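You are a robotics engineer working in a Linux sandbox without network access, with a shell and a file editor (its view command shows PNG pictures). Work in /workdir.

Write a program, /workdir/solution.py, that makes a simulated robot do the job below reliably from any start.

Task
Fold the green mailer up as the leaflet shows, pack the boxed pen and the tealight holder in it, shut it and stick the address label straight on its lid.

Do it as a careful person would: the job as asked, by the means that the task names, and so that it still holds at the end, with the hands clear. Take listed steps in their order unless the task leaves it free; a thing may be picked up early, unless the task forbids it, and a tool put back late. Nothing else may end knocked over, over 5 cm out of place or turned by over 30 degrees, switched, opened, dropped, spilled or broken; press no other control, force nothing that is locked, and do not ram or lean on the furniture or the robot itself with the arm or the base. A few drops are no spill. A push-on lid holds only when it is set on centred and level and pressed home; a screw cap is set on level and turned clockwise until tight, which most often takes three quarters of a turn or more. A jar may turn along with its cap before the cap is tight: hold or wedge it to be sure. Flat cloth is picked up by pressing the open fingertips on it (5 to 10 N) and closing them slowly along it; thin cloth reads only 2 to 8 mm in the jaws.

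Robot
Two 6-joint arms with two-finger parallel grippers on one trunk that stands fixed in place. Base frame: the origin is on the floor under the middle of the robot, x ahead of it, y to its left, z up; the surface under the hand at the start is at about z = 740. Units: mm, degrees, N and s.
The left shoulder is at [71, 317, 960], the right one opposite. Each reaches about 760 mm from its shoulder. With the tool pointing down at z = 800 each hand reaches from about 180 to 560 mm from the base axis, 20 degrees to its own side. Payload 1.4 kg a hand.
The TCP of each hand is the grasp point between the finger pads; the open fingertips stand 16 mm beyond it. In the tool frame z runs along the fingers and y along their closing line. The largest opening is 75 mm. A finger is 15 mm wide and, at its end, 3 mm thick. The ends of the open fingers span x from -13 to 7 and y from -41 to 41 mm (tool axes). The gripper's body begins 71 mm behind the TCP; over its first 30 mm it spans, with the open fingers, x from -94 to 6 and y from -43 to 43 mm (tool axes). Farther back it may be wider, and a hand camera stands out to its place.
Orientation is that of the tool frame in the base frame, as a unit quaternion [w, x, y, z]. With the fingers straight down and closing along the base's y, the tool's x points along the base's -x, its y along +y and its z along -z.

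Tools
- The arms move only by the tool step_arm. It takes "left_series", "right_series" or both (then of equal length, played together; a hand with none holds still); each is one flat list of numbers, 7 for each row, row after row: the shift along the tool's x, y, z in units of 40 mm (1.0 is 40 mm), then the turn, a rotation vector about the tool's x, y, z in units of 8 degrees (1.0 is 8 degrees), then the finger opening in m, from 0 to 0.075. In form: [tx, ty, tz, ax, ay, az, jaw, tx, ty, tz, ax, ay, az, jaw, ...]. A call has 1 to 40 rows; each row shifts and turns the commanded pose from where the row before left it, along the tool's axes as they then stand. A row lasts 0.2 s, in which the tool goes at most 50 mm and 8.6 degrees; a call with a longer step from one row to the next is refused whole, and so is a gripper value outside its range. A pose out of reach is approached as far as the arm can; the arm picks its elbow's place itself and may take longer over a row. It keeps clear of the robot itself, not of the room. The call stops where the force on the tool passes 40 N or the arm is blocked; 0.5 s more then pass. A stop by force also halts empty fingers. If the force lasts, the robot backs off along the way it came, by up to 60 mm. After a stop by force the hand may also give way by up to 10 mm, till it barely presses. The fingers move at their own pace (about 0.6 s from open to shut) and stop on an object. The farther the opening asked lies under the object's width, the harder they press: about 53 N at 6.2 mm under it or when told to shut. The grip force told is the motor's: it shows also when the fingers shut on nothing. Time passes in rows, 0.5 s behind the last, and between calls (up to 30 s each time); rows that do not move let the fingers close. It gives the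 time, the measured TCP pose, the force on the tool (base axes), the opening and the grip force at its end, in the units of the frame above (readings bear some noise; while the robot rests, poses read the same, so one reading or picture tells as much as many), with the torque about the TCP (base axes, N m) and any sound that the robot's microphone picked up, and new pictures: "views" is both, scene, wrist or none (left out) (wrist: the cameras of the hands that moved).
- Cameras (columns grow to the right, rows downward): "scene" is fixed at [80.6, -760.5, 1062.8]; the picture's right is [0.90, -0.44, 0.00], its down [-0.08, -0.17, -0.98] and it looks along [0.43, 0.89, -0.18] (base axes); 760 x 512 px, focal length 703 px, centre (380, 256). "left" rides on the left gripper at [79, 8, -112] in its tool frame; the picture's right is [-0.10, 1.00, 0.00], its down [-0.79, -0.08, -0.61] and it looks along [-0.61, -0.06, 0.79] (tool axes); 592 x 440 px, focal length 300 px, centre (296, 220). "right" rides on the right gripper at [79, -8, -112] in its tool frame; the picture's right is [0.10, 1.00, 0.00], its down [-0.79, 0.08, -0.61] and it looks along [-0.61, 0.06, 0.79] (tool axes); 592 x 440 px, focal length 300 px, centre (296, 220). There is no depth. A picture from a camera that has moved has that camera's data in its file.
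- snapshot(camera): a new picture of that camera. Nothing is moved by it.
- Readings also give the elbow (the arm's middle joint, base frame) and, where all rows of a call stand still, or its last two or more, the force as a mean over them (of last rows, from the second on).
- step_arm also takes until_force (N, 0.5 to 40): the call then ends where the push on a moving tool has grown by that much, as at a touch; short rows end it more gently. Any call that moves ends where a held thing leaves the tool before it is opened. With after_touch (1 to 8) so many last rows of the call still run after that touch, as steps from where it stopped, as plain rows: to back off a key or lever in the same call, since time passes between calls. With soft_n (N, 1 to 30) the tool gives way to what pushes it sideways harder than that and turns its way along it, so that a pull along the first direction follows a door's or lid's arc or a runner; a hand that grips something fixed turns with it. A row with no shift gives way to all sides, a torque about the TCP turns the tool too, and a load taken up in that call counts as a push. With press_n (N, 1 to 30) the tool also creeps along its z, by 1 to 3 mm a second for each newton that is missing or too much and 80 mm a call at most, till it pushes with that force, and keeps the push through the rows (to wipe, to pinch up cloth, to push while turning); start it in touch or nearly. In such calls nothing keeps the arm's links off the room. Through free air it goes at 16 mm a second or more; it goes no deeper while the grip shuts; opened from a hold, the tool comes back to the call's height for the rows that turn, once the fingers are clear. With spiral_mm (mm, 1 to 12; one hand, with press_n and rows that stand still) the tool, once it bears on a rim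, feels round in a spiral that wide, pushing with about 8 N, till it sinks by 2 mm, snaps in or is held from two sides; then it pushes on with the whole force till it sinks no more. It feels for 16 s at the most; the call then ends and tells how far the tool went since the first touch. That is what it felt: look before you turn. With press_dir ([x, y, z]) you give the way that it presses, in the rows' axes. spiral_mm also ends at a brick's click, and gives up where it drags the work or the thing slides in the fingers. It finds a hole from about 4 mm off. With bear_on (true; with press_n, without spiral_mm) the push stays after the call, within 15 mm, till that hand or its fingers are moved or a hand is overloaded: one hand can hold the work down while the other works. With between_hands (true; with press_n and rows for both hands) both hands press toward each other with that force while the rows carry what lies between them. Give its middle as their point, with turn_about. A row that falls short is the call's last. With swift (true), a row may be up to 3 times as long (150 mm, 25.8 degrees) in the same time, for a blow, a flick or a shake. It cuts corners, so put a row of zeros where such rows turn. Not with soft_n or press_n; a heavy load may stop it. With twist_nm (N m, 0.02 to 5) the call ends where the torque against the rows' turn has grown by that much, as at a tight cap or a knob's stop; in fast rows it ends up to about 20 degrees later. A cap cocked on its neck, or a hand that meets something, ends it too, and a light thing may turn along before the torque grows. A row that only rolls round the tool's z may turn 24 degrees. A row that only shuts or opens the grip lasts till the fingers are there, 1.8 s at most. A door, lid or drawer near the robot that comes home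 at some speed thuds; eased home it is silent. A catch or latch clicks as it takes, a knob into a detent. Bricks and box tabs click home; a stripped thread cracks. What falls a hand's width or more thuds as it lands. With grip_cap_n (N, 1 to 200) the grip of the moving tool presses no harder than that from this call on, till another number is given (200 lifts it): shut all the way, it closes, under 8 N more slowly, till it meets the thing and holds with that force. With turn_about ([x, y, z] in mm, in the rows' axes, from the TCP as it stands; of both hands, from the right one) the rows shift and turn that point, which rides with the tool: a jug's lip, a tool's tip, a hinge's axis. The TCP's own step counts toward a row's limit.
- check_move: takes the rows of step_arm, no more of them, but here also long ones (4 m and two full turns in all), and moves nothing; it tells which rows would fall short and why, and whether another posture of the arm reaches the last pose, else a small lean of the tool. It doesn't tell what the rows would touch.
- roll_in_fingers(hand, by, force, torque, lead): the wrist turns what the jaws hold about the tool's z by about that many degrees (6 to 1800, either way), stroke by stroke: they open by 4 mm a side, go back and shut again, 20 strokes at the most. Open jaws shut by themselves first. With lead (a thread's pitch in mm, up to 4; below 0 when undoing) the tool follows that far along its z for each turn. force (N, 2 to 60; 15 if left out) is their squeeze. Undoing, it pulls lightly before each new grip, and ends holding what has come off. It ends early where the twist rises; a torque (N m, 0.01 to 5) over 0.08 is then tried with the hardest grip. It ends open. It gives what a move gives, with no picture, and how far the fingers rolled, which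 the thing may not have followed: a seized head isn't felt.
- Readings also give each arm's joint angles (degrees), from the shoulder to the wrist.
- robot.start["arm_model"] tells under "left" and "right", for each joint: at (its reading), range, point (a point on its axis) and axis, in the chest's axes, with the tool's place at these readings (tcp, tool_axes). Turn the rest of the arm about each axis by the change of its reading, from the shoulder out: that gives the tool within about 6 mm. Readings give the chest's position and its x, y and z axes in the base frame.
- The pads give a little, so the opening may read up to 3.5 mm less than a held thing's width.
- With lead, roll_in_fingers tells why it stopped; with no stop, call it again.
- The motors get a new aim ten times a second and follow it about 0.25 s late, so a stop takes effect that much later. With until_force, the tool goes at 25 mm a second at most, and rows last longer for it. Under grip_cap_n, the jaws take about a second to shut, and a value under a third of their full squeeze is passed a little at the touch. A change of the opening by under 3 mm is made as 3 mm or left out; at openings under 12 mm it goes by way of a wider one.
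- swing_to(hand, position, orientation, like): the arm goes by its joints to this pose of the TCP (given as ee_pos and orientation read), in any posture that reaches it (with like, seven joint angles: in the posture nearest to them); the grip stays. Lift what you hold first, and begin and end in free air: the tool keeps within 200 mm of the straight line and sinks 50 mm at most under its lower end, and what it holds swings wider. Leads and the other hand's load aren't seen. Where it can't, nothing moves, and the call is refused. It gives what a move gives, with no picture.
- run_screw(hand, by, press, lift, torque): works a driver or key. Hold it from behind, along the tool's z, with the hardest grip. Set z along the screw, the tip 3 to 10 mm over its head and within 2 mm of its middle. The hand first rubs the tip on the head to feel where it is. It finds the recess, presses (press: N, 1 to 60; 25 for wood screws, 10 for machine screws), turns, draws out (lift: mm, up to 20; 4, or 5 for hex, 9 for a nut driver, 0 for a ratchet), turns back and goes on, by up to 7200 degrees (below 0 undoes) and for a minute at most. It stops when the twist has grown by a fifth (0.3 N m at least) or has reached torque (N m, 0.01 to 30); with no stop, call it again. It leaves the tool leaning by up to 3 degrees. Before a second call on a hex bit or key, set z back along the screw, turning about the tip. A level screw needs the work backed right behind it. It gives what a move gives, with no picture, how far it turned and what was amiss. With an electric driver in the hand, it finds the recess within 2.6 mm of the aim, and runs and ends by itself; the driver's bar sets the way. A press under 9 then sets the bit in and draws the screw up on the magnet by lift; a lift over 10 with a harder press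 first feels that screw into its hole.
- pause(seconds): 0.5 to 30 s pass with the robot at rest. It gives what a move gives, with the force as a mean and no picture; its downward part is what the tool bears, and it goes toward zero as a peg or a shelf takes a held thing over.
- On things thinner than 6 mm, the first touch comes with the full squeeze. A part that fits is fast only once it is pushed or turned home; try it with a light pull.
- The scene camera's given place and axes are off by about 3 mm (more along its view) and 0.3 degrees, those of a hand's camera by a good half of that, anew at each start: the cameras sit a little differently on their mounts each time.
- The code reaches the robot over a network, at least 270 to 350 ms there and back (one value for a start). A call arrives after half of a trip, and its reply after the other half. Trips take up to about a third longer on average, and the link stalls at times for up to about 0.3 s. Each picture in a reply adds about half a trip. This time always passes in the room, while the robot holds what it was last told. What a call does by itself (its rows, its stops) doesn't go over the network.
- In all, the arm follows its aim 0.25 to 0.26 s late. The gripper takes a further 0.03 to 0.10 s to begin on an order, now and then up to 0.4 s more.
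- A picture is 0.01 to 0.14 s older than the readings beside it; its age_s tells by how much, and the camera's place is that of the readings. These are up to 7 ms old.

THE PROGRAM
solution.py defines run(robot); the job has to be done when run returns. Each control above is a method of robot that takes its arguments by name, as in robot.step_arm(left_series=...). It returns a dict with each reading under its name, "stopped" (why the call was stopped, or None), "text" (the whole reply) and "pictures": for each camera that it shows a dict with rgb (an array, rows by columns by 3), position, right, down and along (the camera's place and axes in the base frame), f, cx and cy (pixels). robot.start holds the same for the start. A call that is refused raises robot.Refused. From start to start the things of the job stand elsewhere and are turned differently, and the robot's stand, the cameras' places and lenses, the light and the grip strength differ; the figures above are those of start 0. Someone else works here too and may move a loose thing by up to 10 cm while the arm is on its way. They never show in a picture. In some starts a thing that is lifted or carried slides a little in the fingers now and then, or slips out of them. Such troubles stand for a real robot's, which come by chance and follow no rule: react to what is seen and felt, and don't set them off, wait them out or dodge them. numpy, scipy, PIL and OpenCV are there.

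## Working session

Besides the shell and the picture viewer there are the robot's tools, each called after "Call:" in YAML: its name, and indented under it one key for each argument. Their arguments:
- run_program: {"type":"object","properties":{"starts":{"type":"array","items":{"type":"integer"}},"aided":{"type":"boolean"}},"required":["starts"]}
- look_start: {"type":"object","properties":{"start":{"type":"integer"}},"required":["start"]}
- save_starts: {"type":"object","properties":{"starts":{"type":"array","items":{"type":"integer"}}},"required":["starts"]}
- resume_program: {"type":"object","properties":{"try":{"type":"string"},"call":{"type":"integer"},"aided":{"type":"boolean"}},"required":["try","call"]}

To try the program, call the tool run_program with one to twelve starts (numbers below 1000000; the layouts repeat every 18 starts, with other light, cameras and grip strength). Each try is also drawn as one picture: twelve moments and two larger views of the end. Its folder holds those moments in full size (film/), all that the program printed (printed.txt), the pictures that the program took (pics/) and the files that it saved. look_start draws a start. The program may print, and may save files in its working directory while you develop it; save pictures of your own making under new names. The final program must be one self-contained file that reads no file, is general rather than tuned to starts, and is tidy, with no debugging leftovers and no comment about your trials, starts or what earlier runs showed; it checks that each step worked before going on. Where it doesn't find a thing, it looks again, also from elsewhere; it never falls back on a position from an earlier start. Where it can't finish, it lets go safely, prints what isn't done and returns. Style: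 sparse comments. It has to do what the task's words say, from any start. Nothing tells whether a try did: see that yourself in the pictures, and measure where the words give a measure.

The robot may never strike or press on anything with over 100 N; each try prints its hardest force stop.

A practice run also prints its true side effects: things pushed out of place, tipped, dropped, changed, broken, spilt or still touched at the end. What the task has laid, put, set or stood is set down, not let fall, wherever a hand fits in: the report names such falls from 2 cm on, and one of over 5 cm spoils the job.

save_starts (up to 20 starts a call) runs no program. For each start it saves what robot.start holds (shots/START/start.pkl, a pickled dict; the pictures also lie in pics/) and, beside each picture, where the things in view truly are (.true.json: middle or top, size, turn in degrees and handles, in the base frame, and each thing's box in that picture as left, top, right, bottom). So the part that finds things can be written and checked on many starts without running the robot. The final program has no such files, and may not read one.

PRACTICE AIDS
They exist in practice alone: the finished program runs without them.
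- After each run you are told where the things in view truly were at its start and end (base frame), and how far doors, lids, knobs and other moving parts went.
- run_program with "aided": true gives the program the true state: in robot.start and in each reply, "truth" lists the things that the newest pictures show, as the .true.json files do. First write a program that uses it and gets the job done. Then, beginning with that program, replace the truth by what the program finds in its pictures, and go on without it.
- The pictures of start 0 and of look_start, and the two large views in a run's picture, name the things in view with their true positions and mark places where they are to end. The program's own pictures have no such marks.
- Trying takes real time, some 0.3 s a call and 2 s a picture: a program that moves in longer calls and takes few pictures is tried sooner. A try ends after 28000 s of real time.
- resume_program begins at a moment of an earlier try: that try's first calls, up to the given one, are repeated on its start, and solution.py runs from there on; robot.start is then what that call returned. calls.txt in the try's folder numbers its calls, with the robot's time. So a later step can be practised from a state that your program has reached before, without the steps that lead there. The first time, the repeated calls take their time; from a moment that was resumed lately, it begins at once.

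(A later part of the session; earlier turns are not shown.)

View /tmp/m.png

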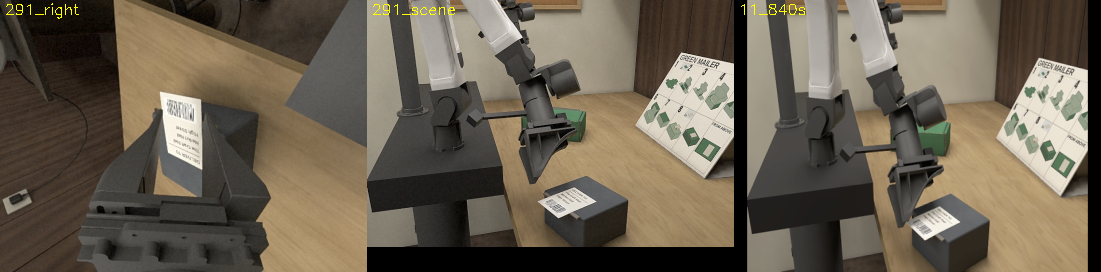

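```bash
cd /workdir && wc -l src/* && cat src/00_head.py src/40_rig.py
```

```text
  122 src/00_head.py
  142 src/10_kin.py
  109 src/20_card.py
  301 src/30_sight.py
   84 src/34_desk.py
   82 src/36_things.py
  277 src/40_rig.py
   88 src/45_plan.py
  111 src/50_look.py
  181 src/60_walls.py
  196 src/65_sides.py
  132 src/70_pack.py
  113 src/75_shut.py
  122 src/80_label.py
   13 src/90_run.py
 2073 total
"""Folds the green mailer, packs the pen and the tealight holder, shuts it and labels it."""
import contextlib
import copy
import functools
import itertools
import re

import cv2
import numpy as np
from scipy import ndimage
from scipy.optimize import least_squares
from scipy.sparse.csgraph import dijkstra
from scipy.spatial.transform import Rotation

DESK = 740.0
UP, FREE = np.array([0.0, 0.0, 1.0]), np.zeros(3)


class Failed(Exception):
    pass


def vec(*a):
    return np.array(a, float)


def unit(v):
    return v / np.linalg.norm(v)


def wrap(a):
    return (a + 180.0) % 360.0 - 180.0


def cosd(a):
    return np.cos(np.radians(a))


def sind(a):
    return np.sin(np.radians(a))


def atan2d(y, x):
    return np.degrees(np.arctan2(y, x))


def rx(a):
    c, s = cosd(a), sind(a)
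    return np.array([[1, 0, 0], [0, c, -s], [0, s, c]])


def ry(a):
    c, s = cosd(a), sind(a)
    return np.array([[c, 0, s], [0, 1, 0], [-s, 0, c]])


def rz(a):
    c, s = cosd(a), sind(a)
    return np.array([[c, -s, 0], [s, c, 0], [0, 0, 1]])


def rot(v):
    return cv2.Rodrigues(np.radians(np.asarray(v, float)))[0]


def rotvec(R):
    w = vec(R[2, 1] - R[1, 2], R[0, 2] - R[2, 0], R[1, 0] - R[0, 1]) / 2
    s, c = np.linalg.norm(w), (np.trace(R) - 1) / 2
    if c < -0.9:
        return np.degrees(Rotation.from_matrix(R).as_rotvec())
    return w * atan2d(s, c) / max(s, 1e-12)


def pose(p=(0, 0, 0), R=np.eye(3)):
    T = np.eye(4)
    T[:3, :3], T[:3, 3] = R, p
    return T


def inv(T):
    return pose(-T[:3, :3].T @ T[:3, 3], T[:3, :3].T)


def apply(T, P):
    return np.asarray(P, float) @ T[:3, :3].T + T[:3, 3]


def shifted(T, d):
    return pose(T[:3, 3] + d, T[:3, :3])


def blend(A, B, s):
    turn = rot(s * rotvec(A[:3, :3].T @ B[:3, :3]))
    return pose(A[:3, 3] + s * (B[:3, 3] - A[:3, 3]), A[:3, :3] @ turn)


def apart(A, B):
    return np.linalg.norm(A[:3, 3] - B[:3, 3]), np.linalg.norm(rotvec(A[:3, :3].T @ B[:3, :3]))


def turn_about(point, turn):
    R = rot(turn)
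    return pose(point - R @ np.asarray(point, float), R)


def grid(*axes):
    return np.stack(np.meshgrid(*axes, indexing='ij'), -1).reshape(-1, len(axes)).astype(float)


def ramp(x, table):
    """The row for x in a table whose first column rises."""
    table = np.array(table, float)
    return [np.interp(x, table[:, 0], column) for column in table.T[1:]]


def lying(place, z=DESK):
    """The frame, or frames, of something at x, y and yaw."""
    x, y, yaw = np.moveaxis(np.asarray(place, float), -1, 0)
    T = np.zeros(x.shape + (4, 4)) + pose(UP * z)
    T[..., 0, 3], T[..., 1, 3], T[..., 1, 0], T[..., 0, 1] = x, y, sind(yaw), -sind(yaw)
    T[..., 0, 0] = T[..., 1, 1] = cosd(yaw)
    return T
# ---------------------------------------------------------------- moving the arms

LAG = vec(0.15, 0.34, 0.25, 0.22, 0.2, 0.2)
STIFFNESS = vec(80, 80, 80, 30, 25, 25)
PARK = {side: pose((300, 340 * SIDE[side], 950), rz(-20 * SIDE[side]) @ ry(-10) @ DOWN) for side in SIDE}


def touch(point, R, x=0.0, y=0.0):
    """The pose that brings the fingertips, or a spot beside them, to a point."""
    return pose(np.asarray(point, float) - R @ (TIP + vec(x, y, 0)), R)


class Arm:
    def __init__(self, side, reply):
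        self.side, self.jaw, self.load = side, 75.0, []
        self.reset(reply)

    def reset(self, reply):
        self.command = read_pose(reply, self.side)
        self.joints = solve_arm(self.side, self.command)[0]
        self.lean, self.trim, self.push, self.rests = np.zeros(6), np.zeros(6), np.zeros(3), 0.2

    def rested(self, reply):
        """Where the free hand comes to rest tells what pose the robot is really aiming at."""
        self.rests += 1
        expected, found = chain(self.side, self.joints + self.trim)[0], read_pose(reply, self.side)
        nearer = blend(expected, found, max(0.15, 1 / self.rests, 1 - 3 / (apart(expected, found)[0] + 0.1)))
        self.command = nearer @ inv(expected) @ self.command

    def lead_in(self, steps):
        joints, jaw, push = steps[0]
        return [(self.joints + s * (joints - self.joints), jaw, s * push) for s in (0.25, 0.5, 0.75)] + steps

    def row(self, joints, jaw, push):
        """Rows that take the joints there, allowing for their friction and for a push on something."""
        self.lean = np.clip(self.lean + (joints - self.joints) / 0.15, -1, 1)
        self.trim *= np.exp(-np.abs(joints - self.joints) / 10)
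        self.joints, self.jaw, self.push = joints, jaw, push
        T, points, axes = chain(self.side, joints)
        torque = np.cross(axes, apply(T, TIP) - points) @ push / 1000
        goal = chain(self.side, joints + self.lean * LAG + self.trim + np.degrees(torque / STIFFNESS))[0]
        step, self.command = inv(self.command) @ goal, goal
        return list(step[:3, 3] / 40) + list(rotvec(step[:3, :3]) / 8) + [np.clip(jaw, 0, 75) / 1000]


class Rig:
    """The robot, moved by true poses. A way is a list of stops: pose, jaw opening and push."""

    def __init__(self, robot):
        self.robot, self.reply = robot, robot.start
        self.arms = {side: Arm(side, self.reply) for side in SIDE}
        self.track, self.holder, self.desk, self.places, self.clicks = Tracker(), None, None, {}, 0

    def read_joints(self, side):
        return solve_arm(side, read_pose(self.reply, side))[0]

    def tool(self, side):
        return true_pose(side, self.read_joints(side), self.track.error(side))

    def aim(self, side):
        return true_pose(side, self.arms[side].joints, self.track.error(side))

    def gap(self, side):
        return self.reply[side + '_finger_gap']

    def parts(self, side):
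        return arm_parts(side, self.tool(side), self.gap(side))

    def screens(self):
        """What may stand between a camera and the card, apart from the arms."""
        plinth = grid([100, 172], np.linspace(-520, 520, 27), [780, 872], [0])
        feeder = grid([-60, 60], [-43, 99], [0, FEEDER_TOP], [3])
        return [plinth] + [moved(lying(self.places[LABEL]), feeder) for _ in range(LABEL in self.places)]

    def views(self):
        views = [View(name, picture) for name, picture in self.reply.get('pictures', {}).items()]
        for view in views:
            if view.name != 'scene':
                view.joints = self.read_joints(view.name)
                self.track.mount.setdefault(view.name, inv(read_pose(self.reply, view.name)) @ view.given)
            view.T = self.track.camera(view)
            for side in SIDE:
                view.hide(self.parts(side)[:3] if side == view.name else self.parts(side), view.clear)
            view.screened = view.clear.copy()
            view.hide(self.screens(), view.screened)
        return views

    def snap(self, *cameras):
        """Pictures from these cameras; those of the last move are used where there are any."""
        for camera in cameras:
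            pictures = self.reply.get('pictures') or {}
            if camera not in pictures:
                self.reply = {**self.reply, 'pictures': {**pictures, **self.robot.snapshot(camera=camera)['pictures']}}
        return self.views()

    def play(self, steps, watch=False, views=None, **options):
        """Plays lists of (joints, jaw, push), one for each arm that moves, in the same time."""
        count = max(len(s) for s in steps.values())
        steps = {side: [s[k] for k in np.rint(np.linspace(0, len(s) - 1, count)).astype(int)] for side, s in steps.items()}
        if self.holder and self.holder not in steps:
            arm = self.arms[self.holder]
            steps[self.holder] = [(arm.joints, arm.jaw, np.r_[-0.6 * push[:2], arm.push[2]])
                                  for _, _, push in steps[OTHER[self.holder]]]
        while count:
            series = {side + '_series': [float(n) for step in s[:40] for n in self.arms[side].row(*step)]
                      for side, s in steps.items()}
            if views and count <= 40:
                series['views'] = views
            try:
                self.reply = self.robot.step_arm(**series, **options)
                trouble = self.reply['stopped'] or 'short' in self.reply['text'] and 'a move fell short'
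            except self.robot.Refused as refusal:
                trouble = str(refusal)
            self.clicks += 'click' in self.reply['text']
            if trouble:
                for side in steps:
                    self.arms[side].reset(self.reply)
                slip = re.search(r'row (\d+).*held thing left', trouble)
                if watch or not slip:
                    raise Failed(trouble)
                steps = {side: self.arms[side].lead_in(s[int(slip[1]) - 1:]) for side, s in steps.items()}
            else:
                steps = {side: s[40:] for side, s in steps.items()}
            count = max(len(s) for s in steps.values())

    def line(self, side, way, speed=12.0):
        """Steps along straight lines through the stops of a way."""
        arm, error, offset = self.arms[side], self.track.error(side), pose(TIP)
        last, steps = (self.aim(side) @ offset, arm.jaw, arm.push), []
        for goal in [(T @ offset, jaw, vec(*push)) for T, jaw, push in way]:
            distance, angle = apart(last[0], goal[0])
            count = int(np.ceil(max(distance / speed, angle / 5, abs(goal[1] - last[1]) / 15,
                                    np.linalg.norm(goal[2] - last[2]) / 5, 1)))
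            for s in np.arange(1, count + 1) / count:
                joints, margin = joints_for(side, blend(last[0], goal[0], s) @ inv(offset), error)
                if margin < 0.5:
                    raise Failed(f'the {side} arm does not reach there')
                steps.append((joints, last[1] + s * (goal[1] - last[1]), last[2] + s * (goal[2] - last[2])))
            last = goal
        return steps

    def move(self, side, way, speed=12.0, **options):
        self.play({side: self.line(side, way, speed)}, **options)

    def grip(self, side, jaw, rows=3, **options):
        arm = self.arms[side]
        self.play({side: [(arm.joints, jaw, arm.push)] * rows}, **options)

    def let_go(self, side, jaw=30, back=0.0, up=0.0, **options):
        T, self.holder = self.aim(side), None if self.holder == side else self.holder
        away = shifted(T @ pose((0, 0, -back)), UP * up)
        self.move(side, [(T, max(jaw / 2, self.arms[side].jaw), FREE), (T, jaw, FREE), (away, jaw, FREE)], **options)

    def settle(self, side, within=1.0):
        """Takes up what friction has left between the aim and the free hand."""
        arm = self.arms[side]
        for _ in range(3):
            if np.linalg.norm(apply(self.tool(side), TIP) - apply(self.aim(side), TIP)) < within:
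                return
            arm.trim += np.clip(arm.joints - self.read_joints(side), -1.5, 1.5) * 0.8
            self.play({side: [(arm.joints, arm.jaw, arm.push)]})

    def room(self, side, T, jaw):
        """The least distance of an arm from everything known, for a pose or a stack of poses."""
        balls = joined(arm_parts(side, T, jaw)[:-1] + [moved(T, load) for load in self.arms[side].load])
        things = self.desk.distance(balls) if self.desk else block_distance(PLINTH, balls[..., :3]) - balls[..., 3]
        gaps = [balls[..., 2] - balls[..., 3] - DESK, card_distance(self.track.frames(), balls), things]
        return np.minimum(np.min(gaps, 0).min(-1), between(balls, joined(self.parts(OTHER[side]))) - 14)

    def route(self, side, goal, jaw):
        """Postures that take an arm to the goal through free air."""
        error, start = self.track.error(side), self.aim(side)
        last, margin = joints_for(side, goal, error)
        if margin < 0.5:
            raise Failed(f'the {side} arm does not reach there')
        ends = (start, self.room(side, start, self.arms[side].jaw)), (goal, self.room(side, goal, jaw))

        def spare(a, b):
            distance, angle = apart(chain(side, a)[0], chain(side, b)[0])
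            T = np.array([true_pose(side, q, error) for q in np.linspace(a, b, 3 + int(max(distance / 18, angle / 8)))[1:]])
            need = [room - 2 + 0.1 * np.linalg.norm(T[:, :3, 3] - E[:3, 3], axis=1) for E, room in ends]
            return (self.room(side, T, jaw) - np.minimum(np.min(need, 0), 18)).min()

        def retreats(T):
            away = unit(arm_base(side) - T[:3, 3])
            poses = [shifted(T, UP * 60), T @ pose((0, 0, -70)), shifted(T, UP * 130), T @ pose((0, 0, -140)),
                     shifted(T, vec(0, SIDE[side] * 90, 90)), shifted(T, away * 90 + UP * 70)]
            return [q for q, margin in (joints_for(side, P, error) for P in poses) if margin > 1]

        nodes = [self.arms[side].joints, last, solve_arm(side, PARK[side])[0]] + retreats(start) + retreats(goal)
        weights, known = vec(6, 5, 4, 2, 2, 1), {}
        cost = np.array([[20 + np.linalg.norm((a - b) * weights) for b in nodes] for a in nodes])
        while True:
            before, path = dijkstra(cost, indices=0, return_predecessors=True)[1], [1]
            while path[0] != 0:
                path.insert(0, before[path[0]])
            fresh = [leg for leg in zip(path[:-1], path[1:]) if leg not in known]
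            if not fresh:
                return [nodes[k] for k in path]
            for i, k in fresh:
                known[i, k] = known[k, i] = spare(nodes[i], nodes[k])
                cost[i, k] = cost[k, i] = cost[i, k] + (known[i, k] < 0) * (3000 - 500 * known[i, k])

    def travel(self, side, goal, jaw=None, pace=1.0, **options):
        jaw = self.arms[side].jaw if jaw is None else jaw
        postures, steps = self.route(side, goal, jaw), []
        for a, b in zip(postures[:-1], postures[1:]):
            poses = [chain(side, q)[0] for q in np.linspace(a, b, 9)]
            distance, angle = 8 * np.max([apart(A, B) for A, B in zip(poses[:-1], poses[1:])], axis=0)
            count = int(np.ceil(max(distance / 40, angle / 7, 0.01) / pace))
            steps += [(q, jaw, FREE) for q in np.linspace(a, b, count + 1)[1:]]
        self.play({side: steps + steps[-1:]}, **options)
        self.arms[side].rested(self.reply)

    def park(self, *sides):
        for side in sides:
            if apart(self.aim(side), PARK[side])[0] > 40:
                self.travel(side, PARK[side])


def stance(camera, out=0.0, back=0.0):
    """Fingers down; the camera sticks out toward an angle, and the tool leans outward and back."""
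    return rot((-back, out, 0)) @ rz(camera) @ rx(180)


def natural(side, point, lean, spin=0.0, inward=0.0):
    """The fingers at a point, pointing down and away from the shoulder."""
    way = point - arm_base(side)
    return touch(point, rz(atan2d(way[1], way[0]) - inward * SIDE[side]) @ ry(-lean) @ rz(spin * SIDE[side]) @ DOWN)


def backed(stop, by, jaw):
    return stop[0] @ pose((0, 0, -by)), jaw, FREE


def raised(stop, by, jaw):
    return shifted(stop[0], UP * by), jaw, FREE


def mirrored(side, T):
    return vec(OUT[side], 1, 1, 1)[:, None] * T * vec(1, OUT[side], 1, 1)


class Hand:
    """A hand led in the mailer's frame as the right one would be; the left one does the mirror image."""

    def __init__(self, rig, side):
        self.rig, self.side = rig, side

    @property
    def other(self):
        return Hand(self.rig, OTHER[self.side])

    def travel(self, stop, **options):
        self.rig.travel(self.side, self.rig.track.M @ mirrored(self.side, stop[0]), stop[1], **options)

    def steps(self, way, speed=12.0, places=None):
        frames = lying([self.rig.track.place] * len(way) if places is None else places)
        return self.rig.line(self.side, [(M @ mirrored(self.side, T), jaw, M[:3, :3] @ (vec(OUT[self.side], 1, 1) * push))
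                                         for M, (T, jaw, push) in zip(frames, way)], speed)

    def move(self, way, speed=12.0, places=None, **options):
        """With places, the hand takes the mailer along to one for each stop."""
        self.rig.play({self.side: self.steps(way, speed, places)}, **options)
        if places is not None:
            self.rig.track.x[PLACE] = places[-1]

    def press(self, way, most, speed=6.0):
        """Goes on stop by stop till the hand pushes that hard."""
        for stop in way:
            self.move([stop], speed)
            if np.linalg.norm(self.rig.reply[self.side + '_wrist_force']) > most:
                return

    def check_hold(self, what, least=1.0):
        if self.rig.gap(self.side) < least:
            raise Failed(f'the {self.side} hand has not got the {what}')
```

```bash
cd /workdir && cat src/45_plan.py src/50_look.py
```

```text
# ---------------------------------------------------------------- where to work

PLACES = grid(np.arange(280, 521, 20), np.arange(-220, 221, 20), np.arange(-150, 1, 7.5))
NEARBY = grid(*[np.arange(-14, 15, 7)] * 2, np.arange(-5, 6, 2.5))
OUTLINE = np.vstack([RIM[::4, :3]] + [panel.corners for panel in PANELS])
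OUTLINE_PANEL = np.concatenate([RIM_PANEL[::4]] + [np.full(len(panel.corners), k) for k, panel in enumerate(PANELS)])
BASE_CORNERS = grid([-HALF_U, HALF_U], [-HALF_V, HALF_V], [0], [0])


class Scene:
    """A moment of the work: stops of the worker and its helper, and the folds as if the worker were the right hand.
    With a share under 1, the mailer is only so far on its way to the place; one that may sway wants more room."""

    def __init__(self, work=(), helper=(), share=1.0, sway=0.3, **folds):
        self.work, self.helper, self.share, self.sway, self.frames = work, helper, share, sway, shaped(**folds)

    def hands(self, side):
        return [(hand, [(mirrored(hand, T), jaw, push) for T, jaw, push in stops])
                for hand, stops in ((side, self.work), (OTHER[side], self.helper)) if len(stops)]

    def reach(self, rig, side, M):
        return sum(want(16, 5, np.min([solve_arm(hand, M @ T)[1] for T, _, _ in stops], 0)) for hand, stops in self.hands(side))

    def footing(self, rig, side, M):
        rim = on_panels(self.frames, OUTLINE, OUTLINE_PANEL) * vec(OUT[side], 1, 1)
        room = rig.desk.distance(moved(M, np.c_[rim, np.zeros(len(rim))])).min(-1)
        tips = [(*apply(T, TIP), 12) for _, stops in self.hands(side) for T, _, _ in stops if apply(T, TIP)[2] < 5]
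        borne = moved(M, np.vstack([BASE_CORNERS] + tips))
        return (want(11, 3.5, room) + self.sway * want(0, 35, room)
                + want(0, 6, (borne[..., 0] - borne[..., 3]).min(-1) - rig.desk.edge))

    def things(self, rig, side, M):
        def room(hand, T, jaw, push):
            # The command for a push downward lies lower and nearer to the robot, and has to keep off its plinth too.
            balls, toward = joined(arm_parts(hand, T, jaw)[:-1]), (arm_base(hand) - T[:, None, :3, 3]) * vec(1, 1, 0)
            beyond = push[2] * (1.8 * UP - 2.2 * toward / np.linalg.norm(toward, axis=-1, keepdims=True))
            return np.minimum(rig.desk.distance(balls), block_distance(PLINTH, balls[..., :3] + beyond) - balls[..., 3]).min(-1)

        return sum(want(10, 5, np.min([room(hand, M @ T, jaw, push) for T, jaw, push in stops], 0))
                   for hand, stops in self.hands(side))

    def arms(self, rig, side, M):
        arms = [[arm_parts(hand, M @ T, jaw) for T, jaw, _ in stops] for hand, stops in self.hands(side)]
        links = [moved(np.linalg.inv(M), joined(parts[6:])) * vec(OUT[side], 1, 1, 1) for arm in arms for parts in arm]
        cost = want(2, 6, card_distance(self.frames, joined(links)).min(-1)) if links else 0.0
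        if len(arms) == 2:
            cost += want(28, 7, np.min([np.minimum(between(joined(a[6:]), joined(b[2:])), between(joined(a[2:]), joined(b[6:])))
                                        for a in arms[0] for b in arms[1]], 0))
        return cost


def off_by(place, goal):
    return np.linalg.norm((place - goal) * vec(1, 1, 3), axis=-1)


def want(need, scale, got):
    return np.exp(np.minimum((need - got) / scale, 12))


def on_the_way(stops=(), by_helper=False, **folds):
    scenes = [Scene(*(((), stops) if by_helper else (stops, ())), share, **folds) for share in (0.33, 0.67, 1.0)]
    return scenes + [Scene(share=share, **folds) for share in (0.17, 0.5, 0.83)]


def best_place(rig, side, scenes, origin=None):
    """How cramped these scenes are with the mailer at the best place for them, and that place."""
    origin = rig.track.place if origin is None else origin

    def best(places):
        cost = off_by(places, origin) / 150 + 1.5 * (off_by(places, origin) > 0)
        for test, count in ((Scene.reach, 2000), (Scene.footing, 800), (Scene.things, 200), (Scene.arms, 2)):
            for scene in scenes:
                cost = cost + test(scene, rig, side, lying(origin + scene.share * (places - origin)))
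            keep = np.argsort(cost)[:count]
            places, cost = places[keep], cost[keep]
        return cost[0], places

    cost, places = best(np.vstack([origin, *(place + NEARBY for place in best(PLACES)[1])]))
    return cost, places[0]


def detour(rig, goal):
    """The next place on a way that takes the mailer past everything to the goal."""
    scene, start, via = Scene(**rig.track.folds), rig.track.place, np.vstack([goal, PLACES])
    via = via[off_by(via, start) + off_by(via, goal) < off_by(start, goal) + 250]
    path = [a + share * (b - a) for a, b in ((start, via), (via, goal)) for share in np.linspace(0.2, 1, 7)]
    cost = np.max([scene.footing(rig, 'right', lying(places)) for places in path], 0)
    return via[np.argmin(cost + (off_by(via, start) + off_by(via, goal)) / 100 + (off_by(via, goal) > 0))]
# ---------------------------------------------------------------- looking

CLOSE_UPS = ((0, 0, 0), (-25, 20, -85), (-20, -25, 85), (10, 25, 50), (-40, 0, 0), (5, -30, -50), (-30, 0, 60), (-30, 0, -60))
OVERVIEWS = ((330, 120, 5, -70), (430, 90, 15, 0), (380, 330, 5, 85), (330, 420, 5, 30), (380, 330, 5, -85))


def see(rig, folds=None, slid=2.0, cameras=(), span=20):
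    """Brings the mailer's place up to date, and the folds that should now have these angles."""
    views, prior = rig.snap(*cameras), rig.track
    folds = {name: angle for name, angle in (folds or {}).items() if not prior.fixed[FOLDS.index(name)]}
    before = {name: prior.angle(name) for name in folds}
    prior.loosen(slid, slid / 2, 1.0)
    for name, angle in folds.items():
        prior.expect(name, angle, 8)
    best = prior.after(views)
    if best.share < 0.7:
        elsewhere = prior.searched(views, 120, 35)
        other = elsewhere.after(views)
        if other.score > best.score + 10 and other.share > 0.5:
            prior, best = elsewhere, other
    for name, angle in folds.items():
        angle = best.scan(views, name, np.arange(min(angle, before[name]) - span, max(angle, before[name]) + span + 1, 6))
        if abs(angle - best.angle(name)) > 7:
            refolded = copy.deepcopy(prior)
            refolded.expect(name, angle, 5)
            other = refolded.after(views)
            if other.score > best.score + 5:
                prior, best = refolded, other
    rig.track = best
    return best.share > 0.35


def survey(rig):
    """Finds the flat blank, learns from it where hands and cameras truly are, and maps the desk."""
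    views = rig.views()
    rig.track.x[PLACE] = 390, 0, -80
    rig.track = rig.track.searched([view for view in views if view.name == 'scene'], 240, 100)
    for view in views:
        rig.track = rig.track.after([view])

    def look_from(side, T, first=False):
        rig.travel(side, T, views='wrist')
        views.extend(rig.views())
        if first:
            rig.track.mount[side] = camera_mount(views[-1], rig.track.mount[side], rig.gap(side))
        rig.track = rig.track.after(views[-1:])
        return rig.track.share > 0.4

    rig.park('right', 'left')
    for side in SIDE:
        x, y, _ = apply(rig.track.M, (-30 * SIDE[side], 20, 0))
        point, taken = vec(np.clip(x, 370, 440), SIDE[side] * max(SIDE[side] * y, 10), DESK), 0
        for pitch, roll, spin in CLOSE_UPS:
            R = natural(side, point, -pitch)[:3, :3] @ DOWN @ rx(roll) @ rz(spin) @ DOWN
            T = touch(point, R) @ pose((0, 0, -115))
            if taken < 6 and joints_for(side, T, rig.track.error(side))[1] > 4 and rig.room(side, T, 75) > 30:
                taken += look_from(side, T, not taken)
        if taken < 3:
            raise Failed('the blank was not found')
        for x, y, lean, spin in OVERVIEWS:
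            look_from(side, natural(side, vec(x, y * SIDE[side], 965), lean, spin))
        look_from(side, PARK[side])
    views.append(rig.snap('scene')[-1])
    for view in views:
        view.T = rig.track.camera(view)
    rig.desk = Desk(views, rig.track.M)
    rig.places = stock(views, rig.desk)


def approach(hand, stop, **options):
    """Goes to the first stop of a way and looks; follows if the mailer is not where it was."""
    for _ in range(3):
        before = hand.rig.track.place.copy()
        hand.travel(stop, views='both', **options)
        see(hand.rig)
        if off_by(hand.rig.track.place, before) < 14:
            return
    raise Failed('the mailer does not keep its place')


def drag(rig, place, spots, height):
    """Slides the mailer to a place under a fingertip of each hand."""
    for _ in range(6):
        start = rig.track.place.copy()
        if off_by(start, place) < 18:
            return
        goal = detour(rig, place)
        goal = start + (goal - start) / (1 + abs(goal[2] - start[2]) // 50)
        options = {side: [] for side in SIDE}
        for side, spot, (lean, inward) in itertools.product(SIDE, spots, ((18, 0), (28, 20), (18, -40))):
            T = np.array([natural(side, apply(M, (*spot, height + 1)), lean, 0, inward)
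                          for M in lying(np.linspace(start, goal, 9))])
            balls = joined(arm_parts(side, T[::2], 0)[2:])
            cost = (want(14, 5, solve_arm(side, T)[1].min()) + want(15, 5, T[:, 0, 3].min() - rig.desk.edge)
                    + want(12, 5, rig.desk.distance(balls).min()) - (SIDE[side] * T[:, 1, 3]).mean() / 150)
            options[side].append((cost, T, balls))
        pairs = itertools.product(*(sorted(options[side], key=lambda option: option[0])[:12] for side in SIDE))
        pair = min(pairs, key=lambda p: p[0][0] + p[1][0] + want(30, 7, between(p[0][2], p[1][2]).min()))
        ways = {}
        for side, (_, T, _) in zip(SIDE, pair):
            pulls = [4.5 * step / max(np.linalg.norm(step), 1) for step in np.diff(T[:, :3, 3], axis=0)]
            ways[side] = ([(shifted(T[0], UP * 5), 0, FREE), (T[0], 0, FREE), (T[0], 0, -5 * UP)]
                          + [(P, 0, pull - 5 * UP) for P, pull in zip(T[1:], pulls)]
                          + [(T[-1], 0, -5 * UP), (T[-1], 0, FREE), (shifted(T[-1], UP * 40), 0, FREE)])
            rig.travel(side, shifted(T[0], UP * 35), 0, views='both')
            see(rig)
        if off_by(rig.track.place, start) < 20:
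            for part, views in ((slice(0, 3), None), (slice(3, -3), None), (slice(-3, None), 'both')):
                rig.play({side: rig.line(side, ways[side][part], 10) for side in SIDE}, views=views)
            rig.track.x[PLACE] = goal
            see(rig, slid=12)
```

```bash
cd /workdir && cat src/60_walls.py src/90_run.py exp/dev.py
```

```text
# ---------------------------------------------------------------- the back and the front wall

WALLS = {'back': 1, 'front': -1}


def pinch(u, v, slant, camera):
    """A hand that has a panel of the flat blank between its fingers; it comes from the right, slanting to the base."""
    z = -vec(cosd(slant), np.sign(v) * sind(slant), 0)
    x = camera * vec(-sind(slant), np.sign(v) * cosd(slant), 0)
    return touch((u, v, CARD / 2), np.c_[x, np.cross(z, x), z])


EAR_PINCH = {'back': pinch(128, 105, 27, -1), 'front': pinch(128, -105, 38, 1)}
WALL_PINCH = pinch(86, 100, 41, 1)
# Angle of the wall, angle of the ear that leads it, push downward, share of the way to the next place.
TURNS = {'back': [(0, 40, 3, 0), (30, 35, 4, .2), (60, 28, 5, .5), (80, 10, 6, .7), (92, -3, 7, .8), (105, -25, 9, .9),
                  (125, -38, 13, 1), (140, -42, 15, 1), (150, -44, 17, 1)],
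         'front': [(0, 40, 3, 0), (30, 26, 4, .2), (60, 20, 5, .5), (80, 8, 6, .7), (92, -3, 7, .8), (105, -10, 9, .9),
                   (130, -12, 13, 1)]}
BACK_AGAIN = [(125, -34, 5), (105, -22, 2), (92, -16, 1), (75, -16, 0)]
FLATTEN = [(145, 3, -16), (153, 3, -18), (160, 2, -19), (166, 2, -21), (171, 1, -23), (176, 0, -25)]
FLAT_SPOTS = np.vstack([grid([-150, -90, 90, 150], [-40, 0]), grid([-70, 70], [-100])])


def by_ear(wall, angle, ear, down=0.0):
    return folded(f'right_{wall}_ear', **{wall: angle, f'right_{wall}_ear': ear}) @ EAR_PINCH[wall], 0, -down * UP


def press_way(wall):
    R = stance(-90, 20, -15) if wall == 'back' else stance(-90, 25, -5)
    return [(touch((55, 86 * WALLS[wall], z), R), 0, -down * UP) for z, down in ((35, 0), (8, 0), (4, 0), (4, 14))]


def pry_way(wall, force=7.0):
    """A pad pushes on the ear's edge and takes it up by friction: hover, way in, way up, way out."""
    def at(u, z, push=FREE, a=0):
        return touch((u, 86 * WALLS[wall], z), stance(-104, 9 - 0.3 * a, -4), 5, -25), 50, push

    def arc(a, radius, push):
        return at(EAR_U + radius * cosd(a), 1 + radius * sind(a), -push * vec(cosd(a), 0, sind(a)), a)

    way_in = [at(158, 6), at(158, 0, (0, 0, -3)), at(158, 0, (0, 0, -4)), at(148, 0, (2 - force, 0, -3.5)),
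              at(148, 0, (-1 - force, 0, -2.5))]
    return at(165, 30), way_in, [arc(a, 53, force) for a in range(0, 51, 5)], [arc(50, 54, 0), arc(50, 62, 0), at(165, 30)]


def scoop_way(wall):
    """The lower finger goes under the raised ear and lifts it."""
    R, (u, v, _) = by_ear(wall, 0, 40)[0][:3, :3], apply(EAR_PINCH[wall], TIP)
    ear = f'right_{wall}_ear'
    points = [(170, v, 22), (158, v, 7), (143, v, 6.5)]
    points += [apply(folded(ear, **{ear: a}), (r, v, 0)) for a, r in ((22, 142), (32, 139), (40, 135), (41, u))]
    pushes = [FREE] * 3 + [(0, 0, 1), (-1, 0, 1), (-2, 0, 1), (-2, 0, 0)]
    return [(touch(point, R, 0, -15), 30, push) for point, push in zip(points, pushes)]


def on_front(angle, gap=3.0, push=FREE):
    return touch(apply(folded('front', front=angle), (30, -HALF_V - 57, CARD / 2 - gap)), stance(-90, 20, -15)), 0, push


def by_wall(angle, down=0.0):
    return folded('back', back=angle) @ WALL_PINCH, 0, -down * UP


def taking_wall(angle):
    return [backed(by_wall(angle), 55, 45), backed(by_wall(angle), 0, 45), by_wall(angle)]


def lift_scenes(wall):
    hover, way_in, way_up, _ = pry_way(wall)
    back = 75 * (wall == 'front')
    return [Scene([hover, way_in[1], way_up[-1]], press_way(wall)[-1:], back=back),
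            Scene(scoop_way(wall)[::2], press_way(wall)[-1:], back=back)]


def turn_scenes(wall):
    scenes = [Scene([by_ear(wall, a, ear)], share=share, sway=1.5, **{'back': 72, wall: a}) for a, ear, _, share in TURNS[wall][1:]]
    scenes += [Scene(share=share, sway=1.5, **{'back': 72, wall: 30}) for share in (0.1, 0.35)]
    if wall == 'back':
        return scenes + [Scene([by_ear(wall, a, ear)], back=a) for a, ear, _ in BACK_AGAIN[1::2]]
    return scenes + [Scene([by_ear(wall, 130, -12), backed(by_ear(wall, 130, -12), 70, 35)],
                           [on_front(127, 35), on_front(176, 3, -25 * UP), on_front(145, 3, -16 * UP), raised(on_front(95, 12), 25, 0)], back=70, front=130)]


def plan_wall(rig, wall, carry=(), carrier=None):
    """The hand for a wall, the place where it takes the ear, and the place where the wall is turned over."""
    options = []
    for side in SIDE:
        scenes = lift_scenes(wall) + on_the_way(carry, side != carrier, back=72 * (wall == 'front'))
        cost, start = best_place(rig, side, scenes)
        scenes = turn_scenes(wall)
        if wall == 'front':
            scenes.append(Scene(taking_wall(64), back=64, front=86))
        more, end = best_place(rig, side, scenes, start)
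        options.append((cost + more, side, start, end))
    return min(options)[1:]


def take_ear(hand, wall):
    rig, helper, ear = hand.rig, hand.other, f'{hand.side}_{wall}_ear'
    approach(helper, press_way(wall)[0])
    helper.move(press_way(wall)[1:], 7)
    rig.holder = helper.side
    for force in (7, 7, 9, 6, 10):
        if rig.track.angle(ear) > 8:
            break
        hover, way_in, way_up, way_out = pry_way(wall, force)
        approach(hand, hover)
        hand.move(way_in, 5)
        hand.move(way_up)
        hand.move(way_out, views='both')
        see(rig, {ear: 12})
    way = scoop_way(wall)
    approach(hand, way[0])
    hand.move(way[1:2], 8)
    rig.settle(hand.side)
    hand.move(way[2:3], 5)
    hand.move(way[3:], 6)
    hand.move([by_ear(wall, 0, 40)] * 3, 6)
    rig.track.expect(ear, 40, 2)
    rig.holder = None
    helper.move(press_way(wall)[2::-1])
    rig.park(helper.side)
    hand.check_hold('ear')


def turn_wall(hand, wall, goal):
    start, table = hand.rig.track.place.copy(), TURNS[wall][1:]
    for rows in (table[:2], table[2:4], table[4:]):
        hand.move([by_ear(wall, *row[:3]) for row in rows], 8, [start + row[3] * (goal - start) for row in rows])
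        hand.rig.track.expect(wall, rows[-1][0] - 4, 5)
        hand.check_hold('ear')


def carry(hand, goal, lift=0.0):
    """Takes the mailer along in the hand that holds it."""
    rig = hand.rig
    rig.holder = None
    for _ in range(3):
        if off_by(rig.track.place, goal) < 15:
            return
        places = np.linspace(rig.track.place, goal, 5)[[0, 0, 1, 2, 3, 4, 4]]
        poses = lying(places) @ inv(rig.track.M) @ rig.aim(hand.side)
        rig.move(hand.side, [(shifted(T, UP * lift * (0 < k < 6)), 0, FREE) for k, T in enumerate(poses)], 10, views='both')
        rig.track.x[PLACE] = goal
        see(rig, slid=15)


def raise_back(rig):
    side, start, end = plan_wall(rig, 'back')
    drag(rig, start, np.vstack([FLAT_SPOTS, grid([-70, 70], [100, 170])]), CARD)
    hand = Hand(rig, side)
    take_ear(hand, 'back')
    turn_wall(hand, 'back', end)
    hand.move([by_ear('back', *row) for row in BACK_AGAIN], 8, views='both')
    see(rig, {'back': 74, f'{side}_back_ear': -17, f'{OTHER[side]}_back_ear': -4, f'{side}_wing': 0}, 15)
    held = by_ear('back', *BACK_AGAIN[-1])
    carry(hand, plan_wall(rig, 'front', [held, backed(held, 45, 30)], side)[1])
    rig.let_go(side, 30, 45, views='both')
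    see(rig, {'back': 69, f'{side}_back_ear': -13}, 6)
    if rig.track.angle('back') < 58:
        raise Failed('the back wall did not stay up')


def raise_front(rig):
    side, start, end = plan_wall(rig, 'front')
    drag(rig, start, FLAT_SPOTS, CARD)
    hand, helper = Hand(rig, side), Hand(rig, OTHER[side])
    take_ear(hand, 'front')
    turn_wall(hand, 'front', end)
    see(rig, {'front': 127, f'{side}_front_ear': -7, 'back': 66}, 10, ('scene', helper.side))
    approach(helper, on_front(rig.track.angle('front'), 35))
    a = rig.track.angle('front')
    helper.move([on_front(a, 8), on_front(a, 3, (0, 1, -4)), on_front(a + 3, 3, (0, 3, -13))], 8)
    rig.let_go(side, 35, 70)
    helper.press([on_front(a, 3, (0, v, z)) for a, v, z in FLATTEN], 29)
    helper.move([on_front(160, 3, (0, 1, -12)), on_front(140, 3, (0, 2, -8)), on_front(120, 3, (0, 2, -3)), on_front(104),
                 raised(on_front(95, 12), 25, 0)], views='both')
    see(rig, {'front': 86, 'left_front_ear': -21, 'right_front_ear': -21, 'back': 66}, 14, (side,))
    if rig.track.angle('front') < 72:
        raise Failed('the front wall did not stay up')
# ---------------------------------------------------------------- the job


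def pack_pen(rig):
    relocate(rig, [('left', pack_scenes() + shut_scenes())])
    pack(rig, PEN)


STEPS = [('find the things', survey), ('raise the back wall', raise_back), ('raise the front wall', raise_front),
         ('fold the first side wall', first_side), ('fold the second side wall', second_side),
         ('pack the pen', pack_pen), ('pack the tealight holder', lambda rig: pack(rig, TEALIGHT)),
         ('shut the lid', close_lid), ('turn the box', turn_box), ('stick on the label', stick_label),
         ('clear the hands', lambda rig: rig.park('left', 'right'))]
import pickle,os,time,traceback,glob
np.set_printoptions(precision=1,suppress=True,linewidth=220)
CHEAT=False;STOP=None
SHORT={'front wall':'front','back wall':'back','right outer wall':'right outer','left outer wall':'left outer','right wall top':'right top','left wall top':'left top','right inner wall':'right inner','left inner wall':'left inner','tuck flap':'tuck','left lid wing':'left wing','right lid wing':'right wing'}
ABBR=lambda n:n if '_' not in n else ''.join(w[0] for w in n.split('_')).capitalize()
def log(*a): print(*a,file=open('trace.txt','a'))
def ints(v): return ','.join('%d'%round(x) for x in v)
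def where():
    st=[f for f in traceback.extract_stack() if f.name not in('<module>','call','where','move','play','travel','steps','stages','run','<lambda>','see_logged','grip','snap','after','play_logged','plan_logged') and 'solution' in f.filename]
    return '%s:%d'%(st[-1].name,st[-1].lineno) if st else ''
class Spy:
    def __init__(s,robot): s._r=robot;s.stage=0;s.start=robot.start;s.n=0;s.ang={};s.things={};s.shown={};s.first={};s.note(robot.start)
    def note(s,r):
        s.last=r
        for t in r.get('truth',[]):
            if 'mailer' not in t['name'] and 'centre' in t and (s.stage<5 or t['name'] in('order board','label feeder')):
                o=s.first.setdefault(t['name'],t['centre'])
                if np.linalg.norm(np.subtract(o,t['centre']))>4 and not any(w in where() for w in ('pack','label','shove')): log('  MOVED',s.n,t['name'],ints(np.subtract(t['centre'],o)));s.first[t['name']]=t['centre']
                if any(w in where() for w in ('pack','label')): s.first[t['name']]=t['centre']
            s.things[t['name']]=t
            if t['name'].startswith('green mailer ') and 'now' in t: s.ang[SHORT.get(t['name'][13:],t['name'][13:]).replace(' ','_')]=t['now']
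    def changed(s):
        new={k:v for k,v in s.ang.items() if abs(v-s.shown.get(k,0))>=1.5};s.shown.update(new);return ' '.join('%s=%d'%(ABBR(k),v) for k,v in new.items())
    def __getattr__(s,name):
        f=getattr(s._r,name)
        if name=='Refused': return f
        def call(**k):
            try: r=f(**k)
            except s._r.Refused as e: s.n+=1;log('  ! REFUSED',s.n,where(),str(e)[:200]);raise
            s.n+=1;s.note(r)
            extra=[l for l in r['text'].split('\n') if not any(w in l for w in ('_ee_pos','_orientation','_wrist_','_finger_gap','_grasp_force','_joint angles','_elbow','mean force','chest','joints allow','picture','stopped','stops so far')) and not l.startswith('t:') and l.strip() and l!='taken']
            if r.get('stopped'): log('  !',s.n,r['stopped'][:60 if 'held' in r['stopped'] else 130],*([] if 'held thing' in r['stopped'] else ['FL',r['left_wrist_force'],'FR',r['right_wrist_force']]),*extra)
            elif extra: log('  !',s.n,*extra)
            return r
        return call
def true_place(rig):
    m=rig.robot.things['green mailer'];return vec(*m['centre'][:2],m['yaw'])+getattr(rig,'gauge',0)
def rel(rig,name):
    t=rig.robot.things[name];m=rig.robot.things['green mailer']
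    return '%s(%s y%d t%d)'%(name.split()[0 if name[0]=='t' else -1][:3],ints(apply(inv(lying(true_place(rig)-rig.gauge)),t['centre'])),wrap(t['yaw']-m['yaw']),t.get('tilt',0))
_play=Rig.play
def play_logged(rig,steps,*a,**k):
    try: _play(rig,steps,*a,**k)
    finally:
        s=rig.robot;Mi=inv(rig.track.M);o=[];w=where()
        if rig.desk:
            for h in steps: o+=[h[0].upper(),'e',ints(apply(Mi@rig.tool(h),TIP)-apply(Mi@rig.aim(h),TIP)),'F',ints(Mi[:3,:3]@rig.reply[h+'_wrist_force']),'g%.0f'%rig.gap(h)]
            m=s.things.get('green mailer')
            if m:
                o+=['dM',ints(true_place(rig)-rig.track.place),*(['tilt',m['tilt']] if m['tilt'] else []),s.changed()]
                if 'pack' in w: o+=[rel(rig,'boxed pen'),rel(rig,'tealight holder')]
                if 'label' in w: o+=[rel(rig,'address label')]
            log(s.n,w,*o)
Rig.play=play_logged
def thin(reply):
    r={k:v for k,v in reply.items() if k!='truth'};r['pictures']={c:{**p,'rgb':cv2.imencode('.png',p['rgb'])[1]} for c,p in (r.get('pictures') or {}).items()};return r
_see=see
def see_logged(rig,*a,**k):
    s=rig.robot;before=copy.deepcopy(rig.track.__dict__);t0=time.process_time();tips=lambda:{h:apply(inv(rig.track.M)@rig.tool(h),TIP) for h in SIDE};tb=tips()
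    try: return _see(rig,*a,**k)
    finally:
        true=true_place(rig) if 'green mailer' in s.things else None
        pickle.dump(dict(places={k.name:v for k,v in rig.places.items()},track=before,reply=thin(rig.reply),a=a,k=k,true=true,ang=dict(s.ang),n=s.n,where=where(),tilt=s.things.get('green mailer',{}).get('tilt')),open('sees.pkl','ab'))
        if true is not None:
            off={n:(rig.track.angle(n),v) for n,v in s.ang.items() if abs(rig.track.angle(n)-v)>=4};e=rig.track.place-true
            log('   see',where(),'%.1fs'%(time.process_time()-t0),'err',e,*['%s=%.0f/%d'%(ABBR(n),*v) for n,v in off.items()],*['%s>%s'%(h[0].upper(),ints(v-tb[h])) for h,v in tips().items() if np.linalg.norm(v-tb[h])>4 and np.linalg.norm(v)<330])
            if CHEAT:
                if np.linalg.norm(e*vec(1,1,2))>6: rig.track.x[PLACE]=true;log('   CHEAT place')
                for n,v in off.items(): rig.track.expect(n,v[1],2)
see=see_logged
_bp=best_place
def plan_logged(rig,side,*a,**k):
    r=_bp(rig,side,*a,**k);log('   plan',where(),side,'%.1f'%r[0],ints(r[1]));return r
best_place=plan_logged
def key(r): return '/workdir/tmp/state/%s_%s_%s.pkl'%(r['t'],r['left_ee_pos'],r['right_ee_pos'])
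def nearest(r):
    F=glob.glob('/workdir/tmp/state/*.pkl');me=np.r_[r['t']*5,r['left_ee_pos'],r['right_ee_pos']]
    def d(f):
        a,b,c=os.path.basename(f)[:-4].split('_');return np.linalg.norm(np.r_[float(a)*5,eval(b),eval(c)]-me)
    f=min(F,key=d);log('resume',os.path.basename(f)[:8],'off %.1f'%d(f));return f
THINGS={t.name:t for t in (PEN,TEALIGHT,LABEL,TRAY)}
def stages(robot,steps):
    spy=Spy(robot);rig=Rig(spy);done=[];marks=[]
    if robot.start['t']>0:
        d=pickle.load(open(nearest(robot.start),'rb'));done=d['done'];rig.__dict__.update(d['rig']);spy.n=d['n'];spy.ang={**d['ang'],**spy.ang};spy.things={**d['things'],**spy.things};spy.shown=dict(spy.ang)
        rig.track.__dict__.update(d['track']);rig.places={THINGS[k]:v for k,v in d['places'].items()};rig.desk=Desk.__new__(Desk);rig.desk.__dict__.update(pickle.load(open(rig.deskfile,'rb')))
        for h in SIDE: rig.arms[h].__dict__.update(d['arms'][h])
    def save(name):
        done.append(name)
        if not hasattr(rig,'deskfile'):
            rig.deskfile='/workdir/tmp/desks/%s.pkl'%ints(rig.track.place*10);pickle.dump({k:v for k,v in rig.desk.__dict__.items() if k!='solid'},open(rig.deskfile,'wb'));log('desk',rig.deskfile,'edge',rig.desk.edge,'place',rig.track.place)
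        state=dict(done=done,rig={k:v for k,v in rig.__dict__.items() if k not in('robot','reply','track','arms','desk','places')},places={k.name:v for k,v in rig.places.items()},track=rig.track.__dict__,arms={h:a.__dict__ for h,a in rig.arms.items()},n=spy.n,ang=spy.ang,things=spy.things)
        pickle.dump(state,open(key(rig.reply),'wb'));pickle.dump(state,open('state%d.pkl'%len(done),'wb'))
        log('== %s done: call %d t %.0f'%(name,spy.n,rig.reply['t']));marks.append(str(spy.n))
    try:
        for name,f in steps:
            if name in done: continue
            spy.stage=len(done);attempt(rig,f)
            if not done and 'green mailer' in spy.things: rig.gauge=rig.track.place-true_place(rig);rig.gauge[2]=0;log('gauge',rig.gauge)
            save(name)
            if name==STOP: break
    except Exception as e:
        msg='ERROR in %s @%d %r '%(name,spy.n,e)+' '.join(['%s:%d'%(x.name,x.lineno) for x in traceback.extract_tb(e.__traceback__) if x.name not in('stages','attempt','play_logged','see_logged')][:5]);log(msg);print(msg)
    print('calls',*marks)
if 'attempt' not in globals():
    def attempt(rig,f): f(rig)
def run(robot): stages(robot,STEPS)
```

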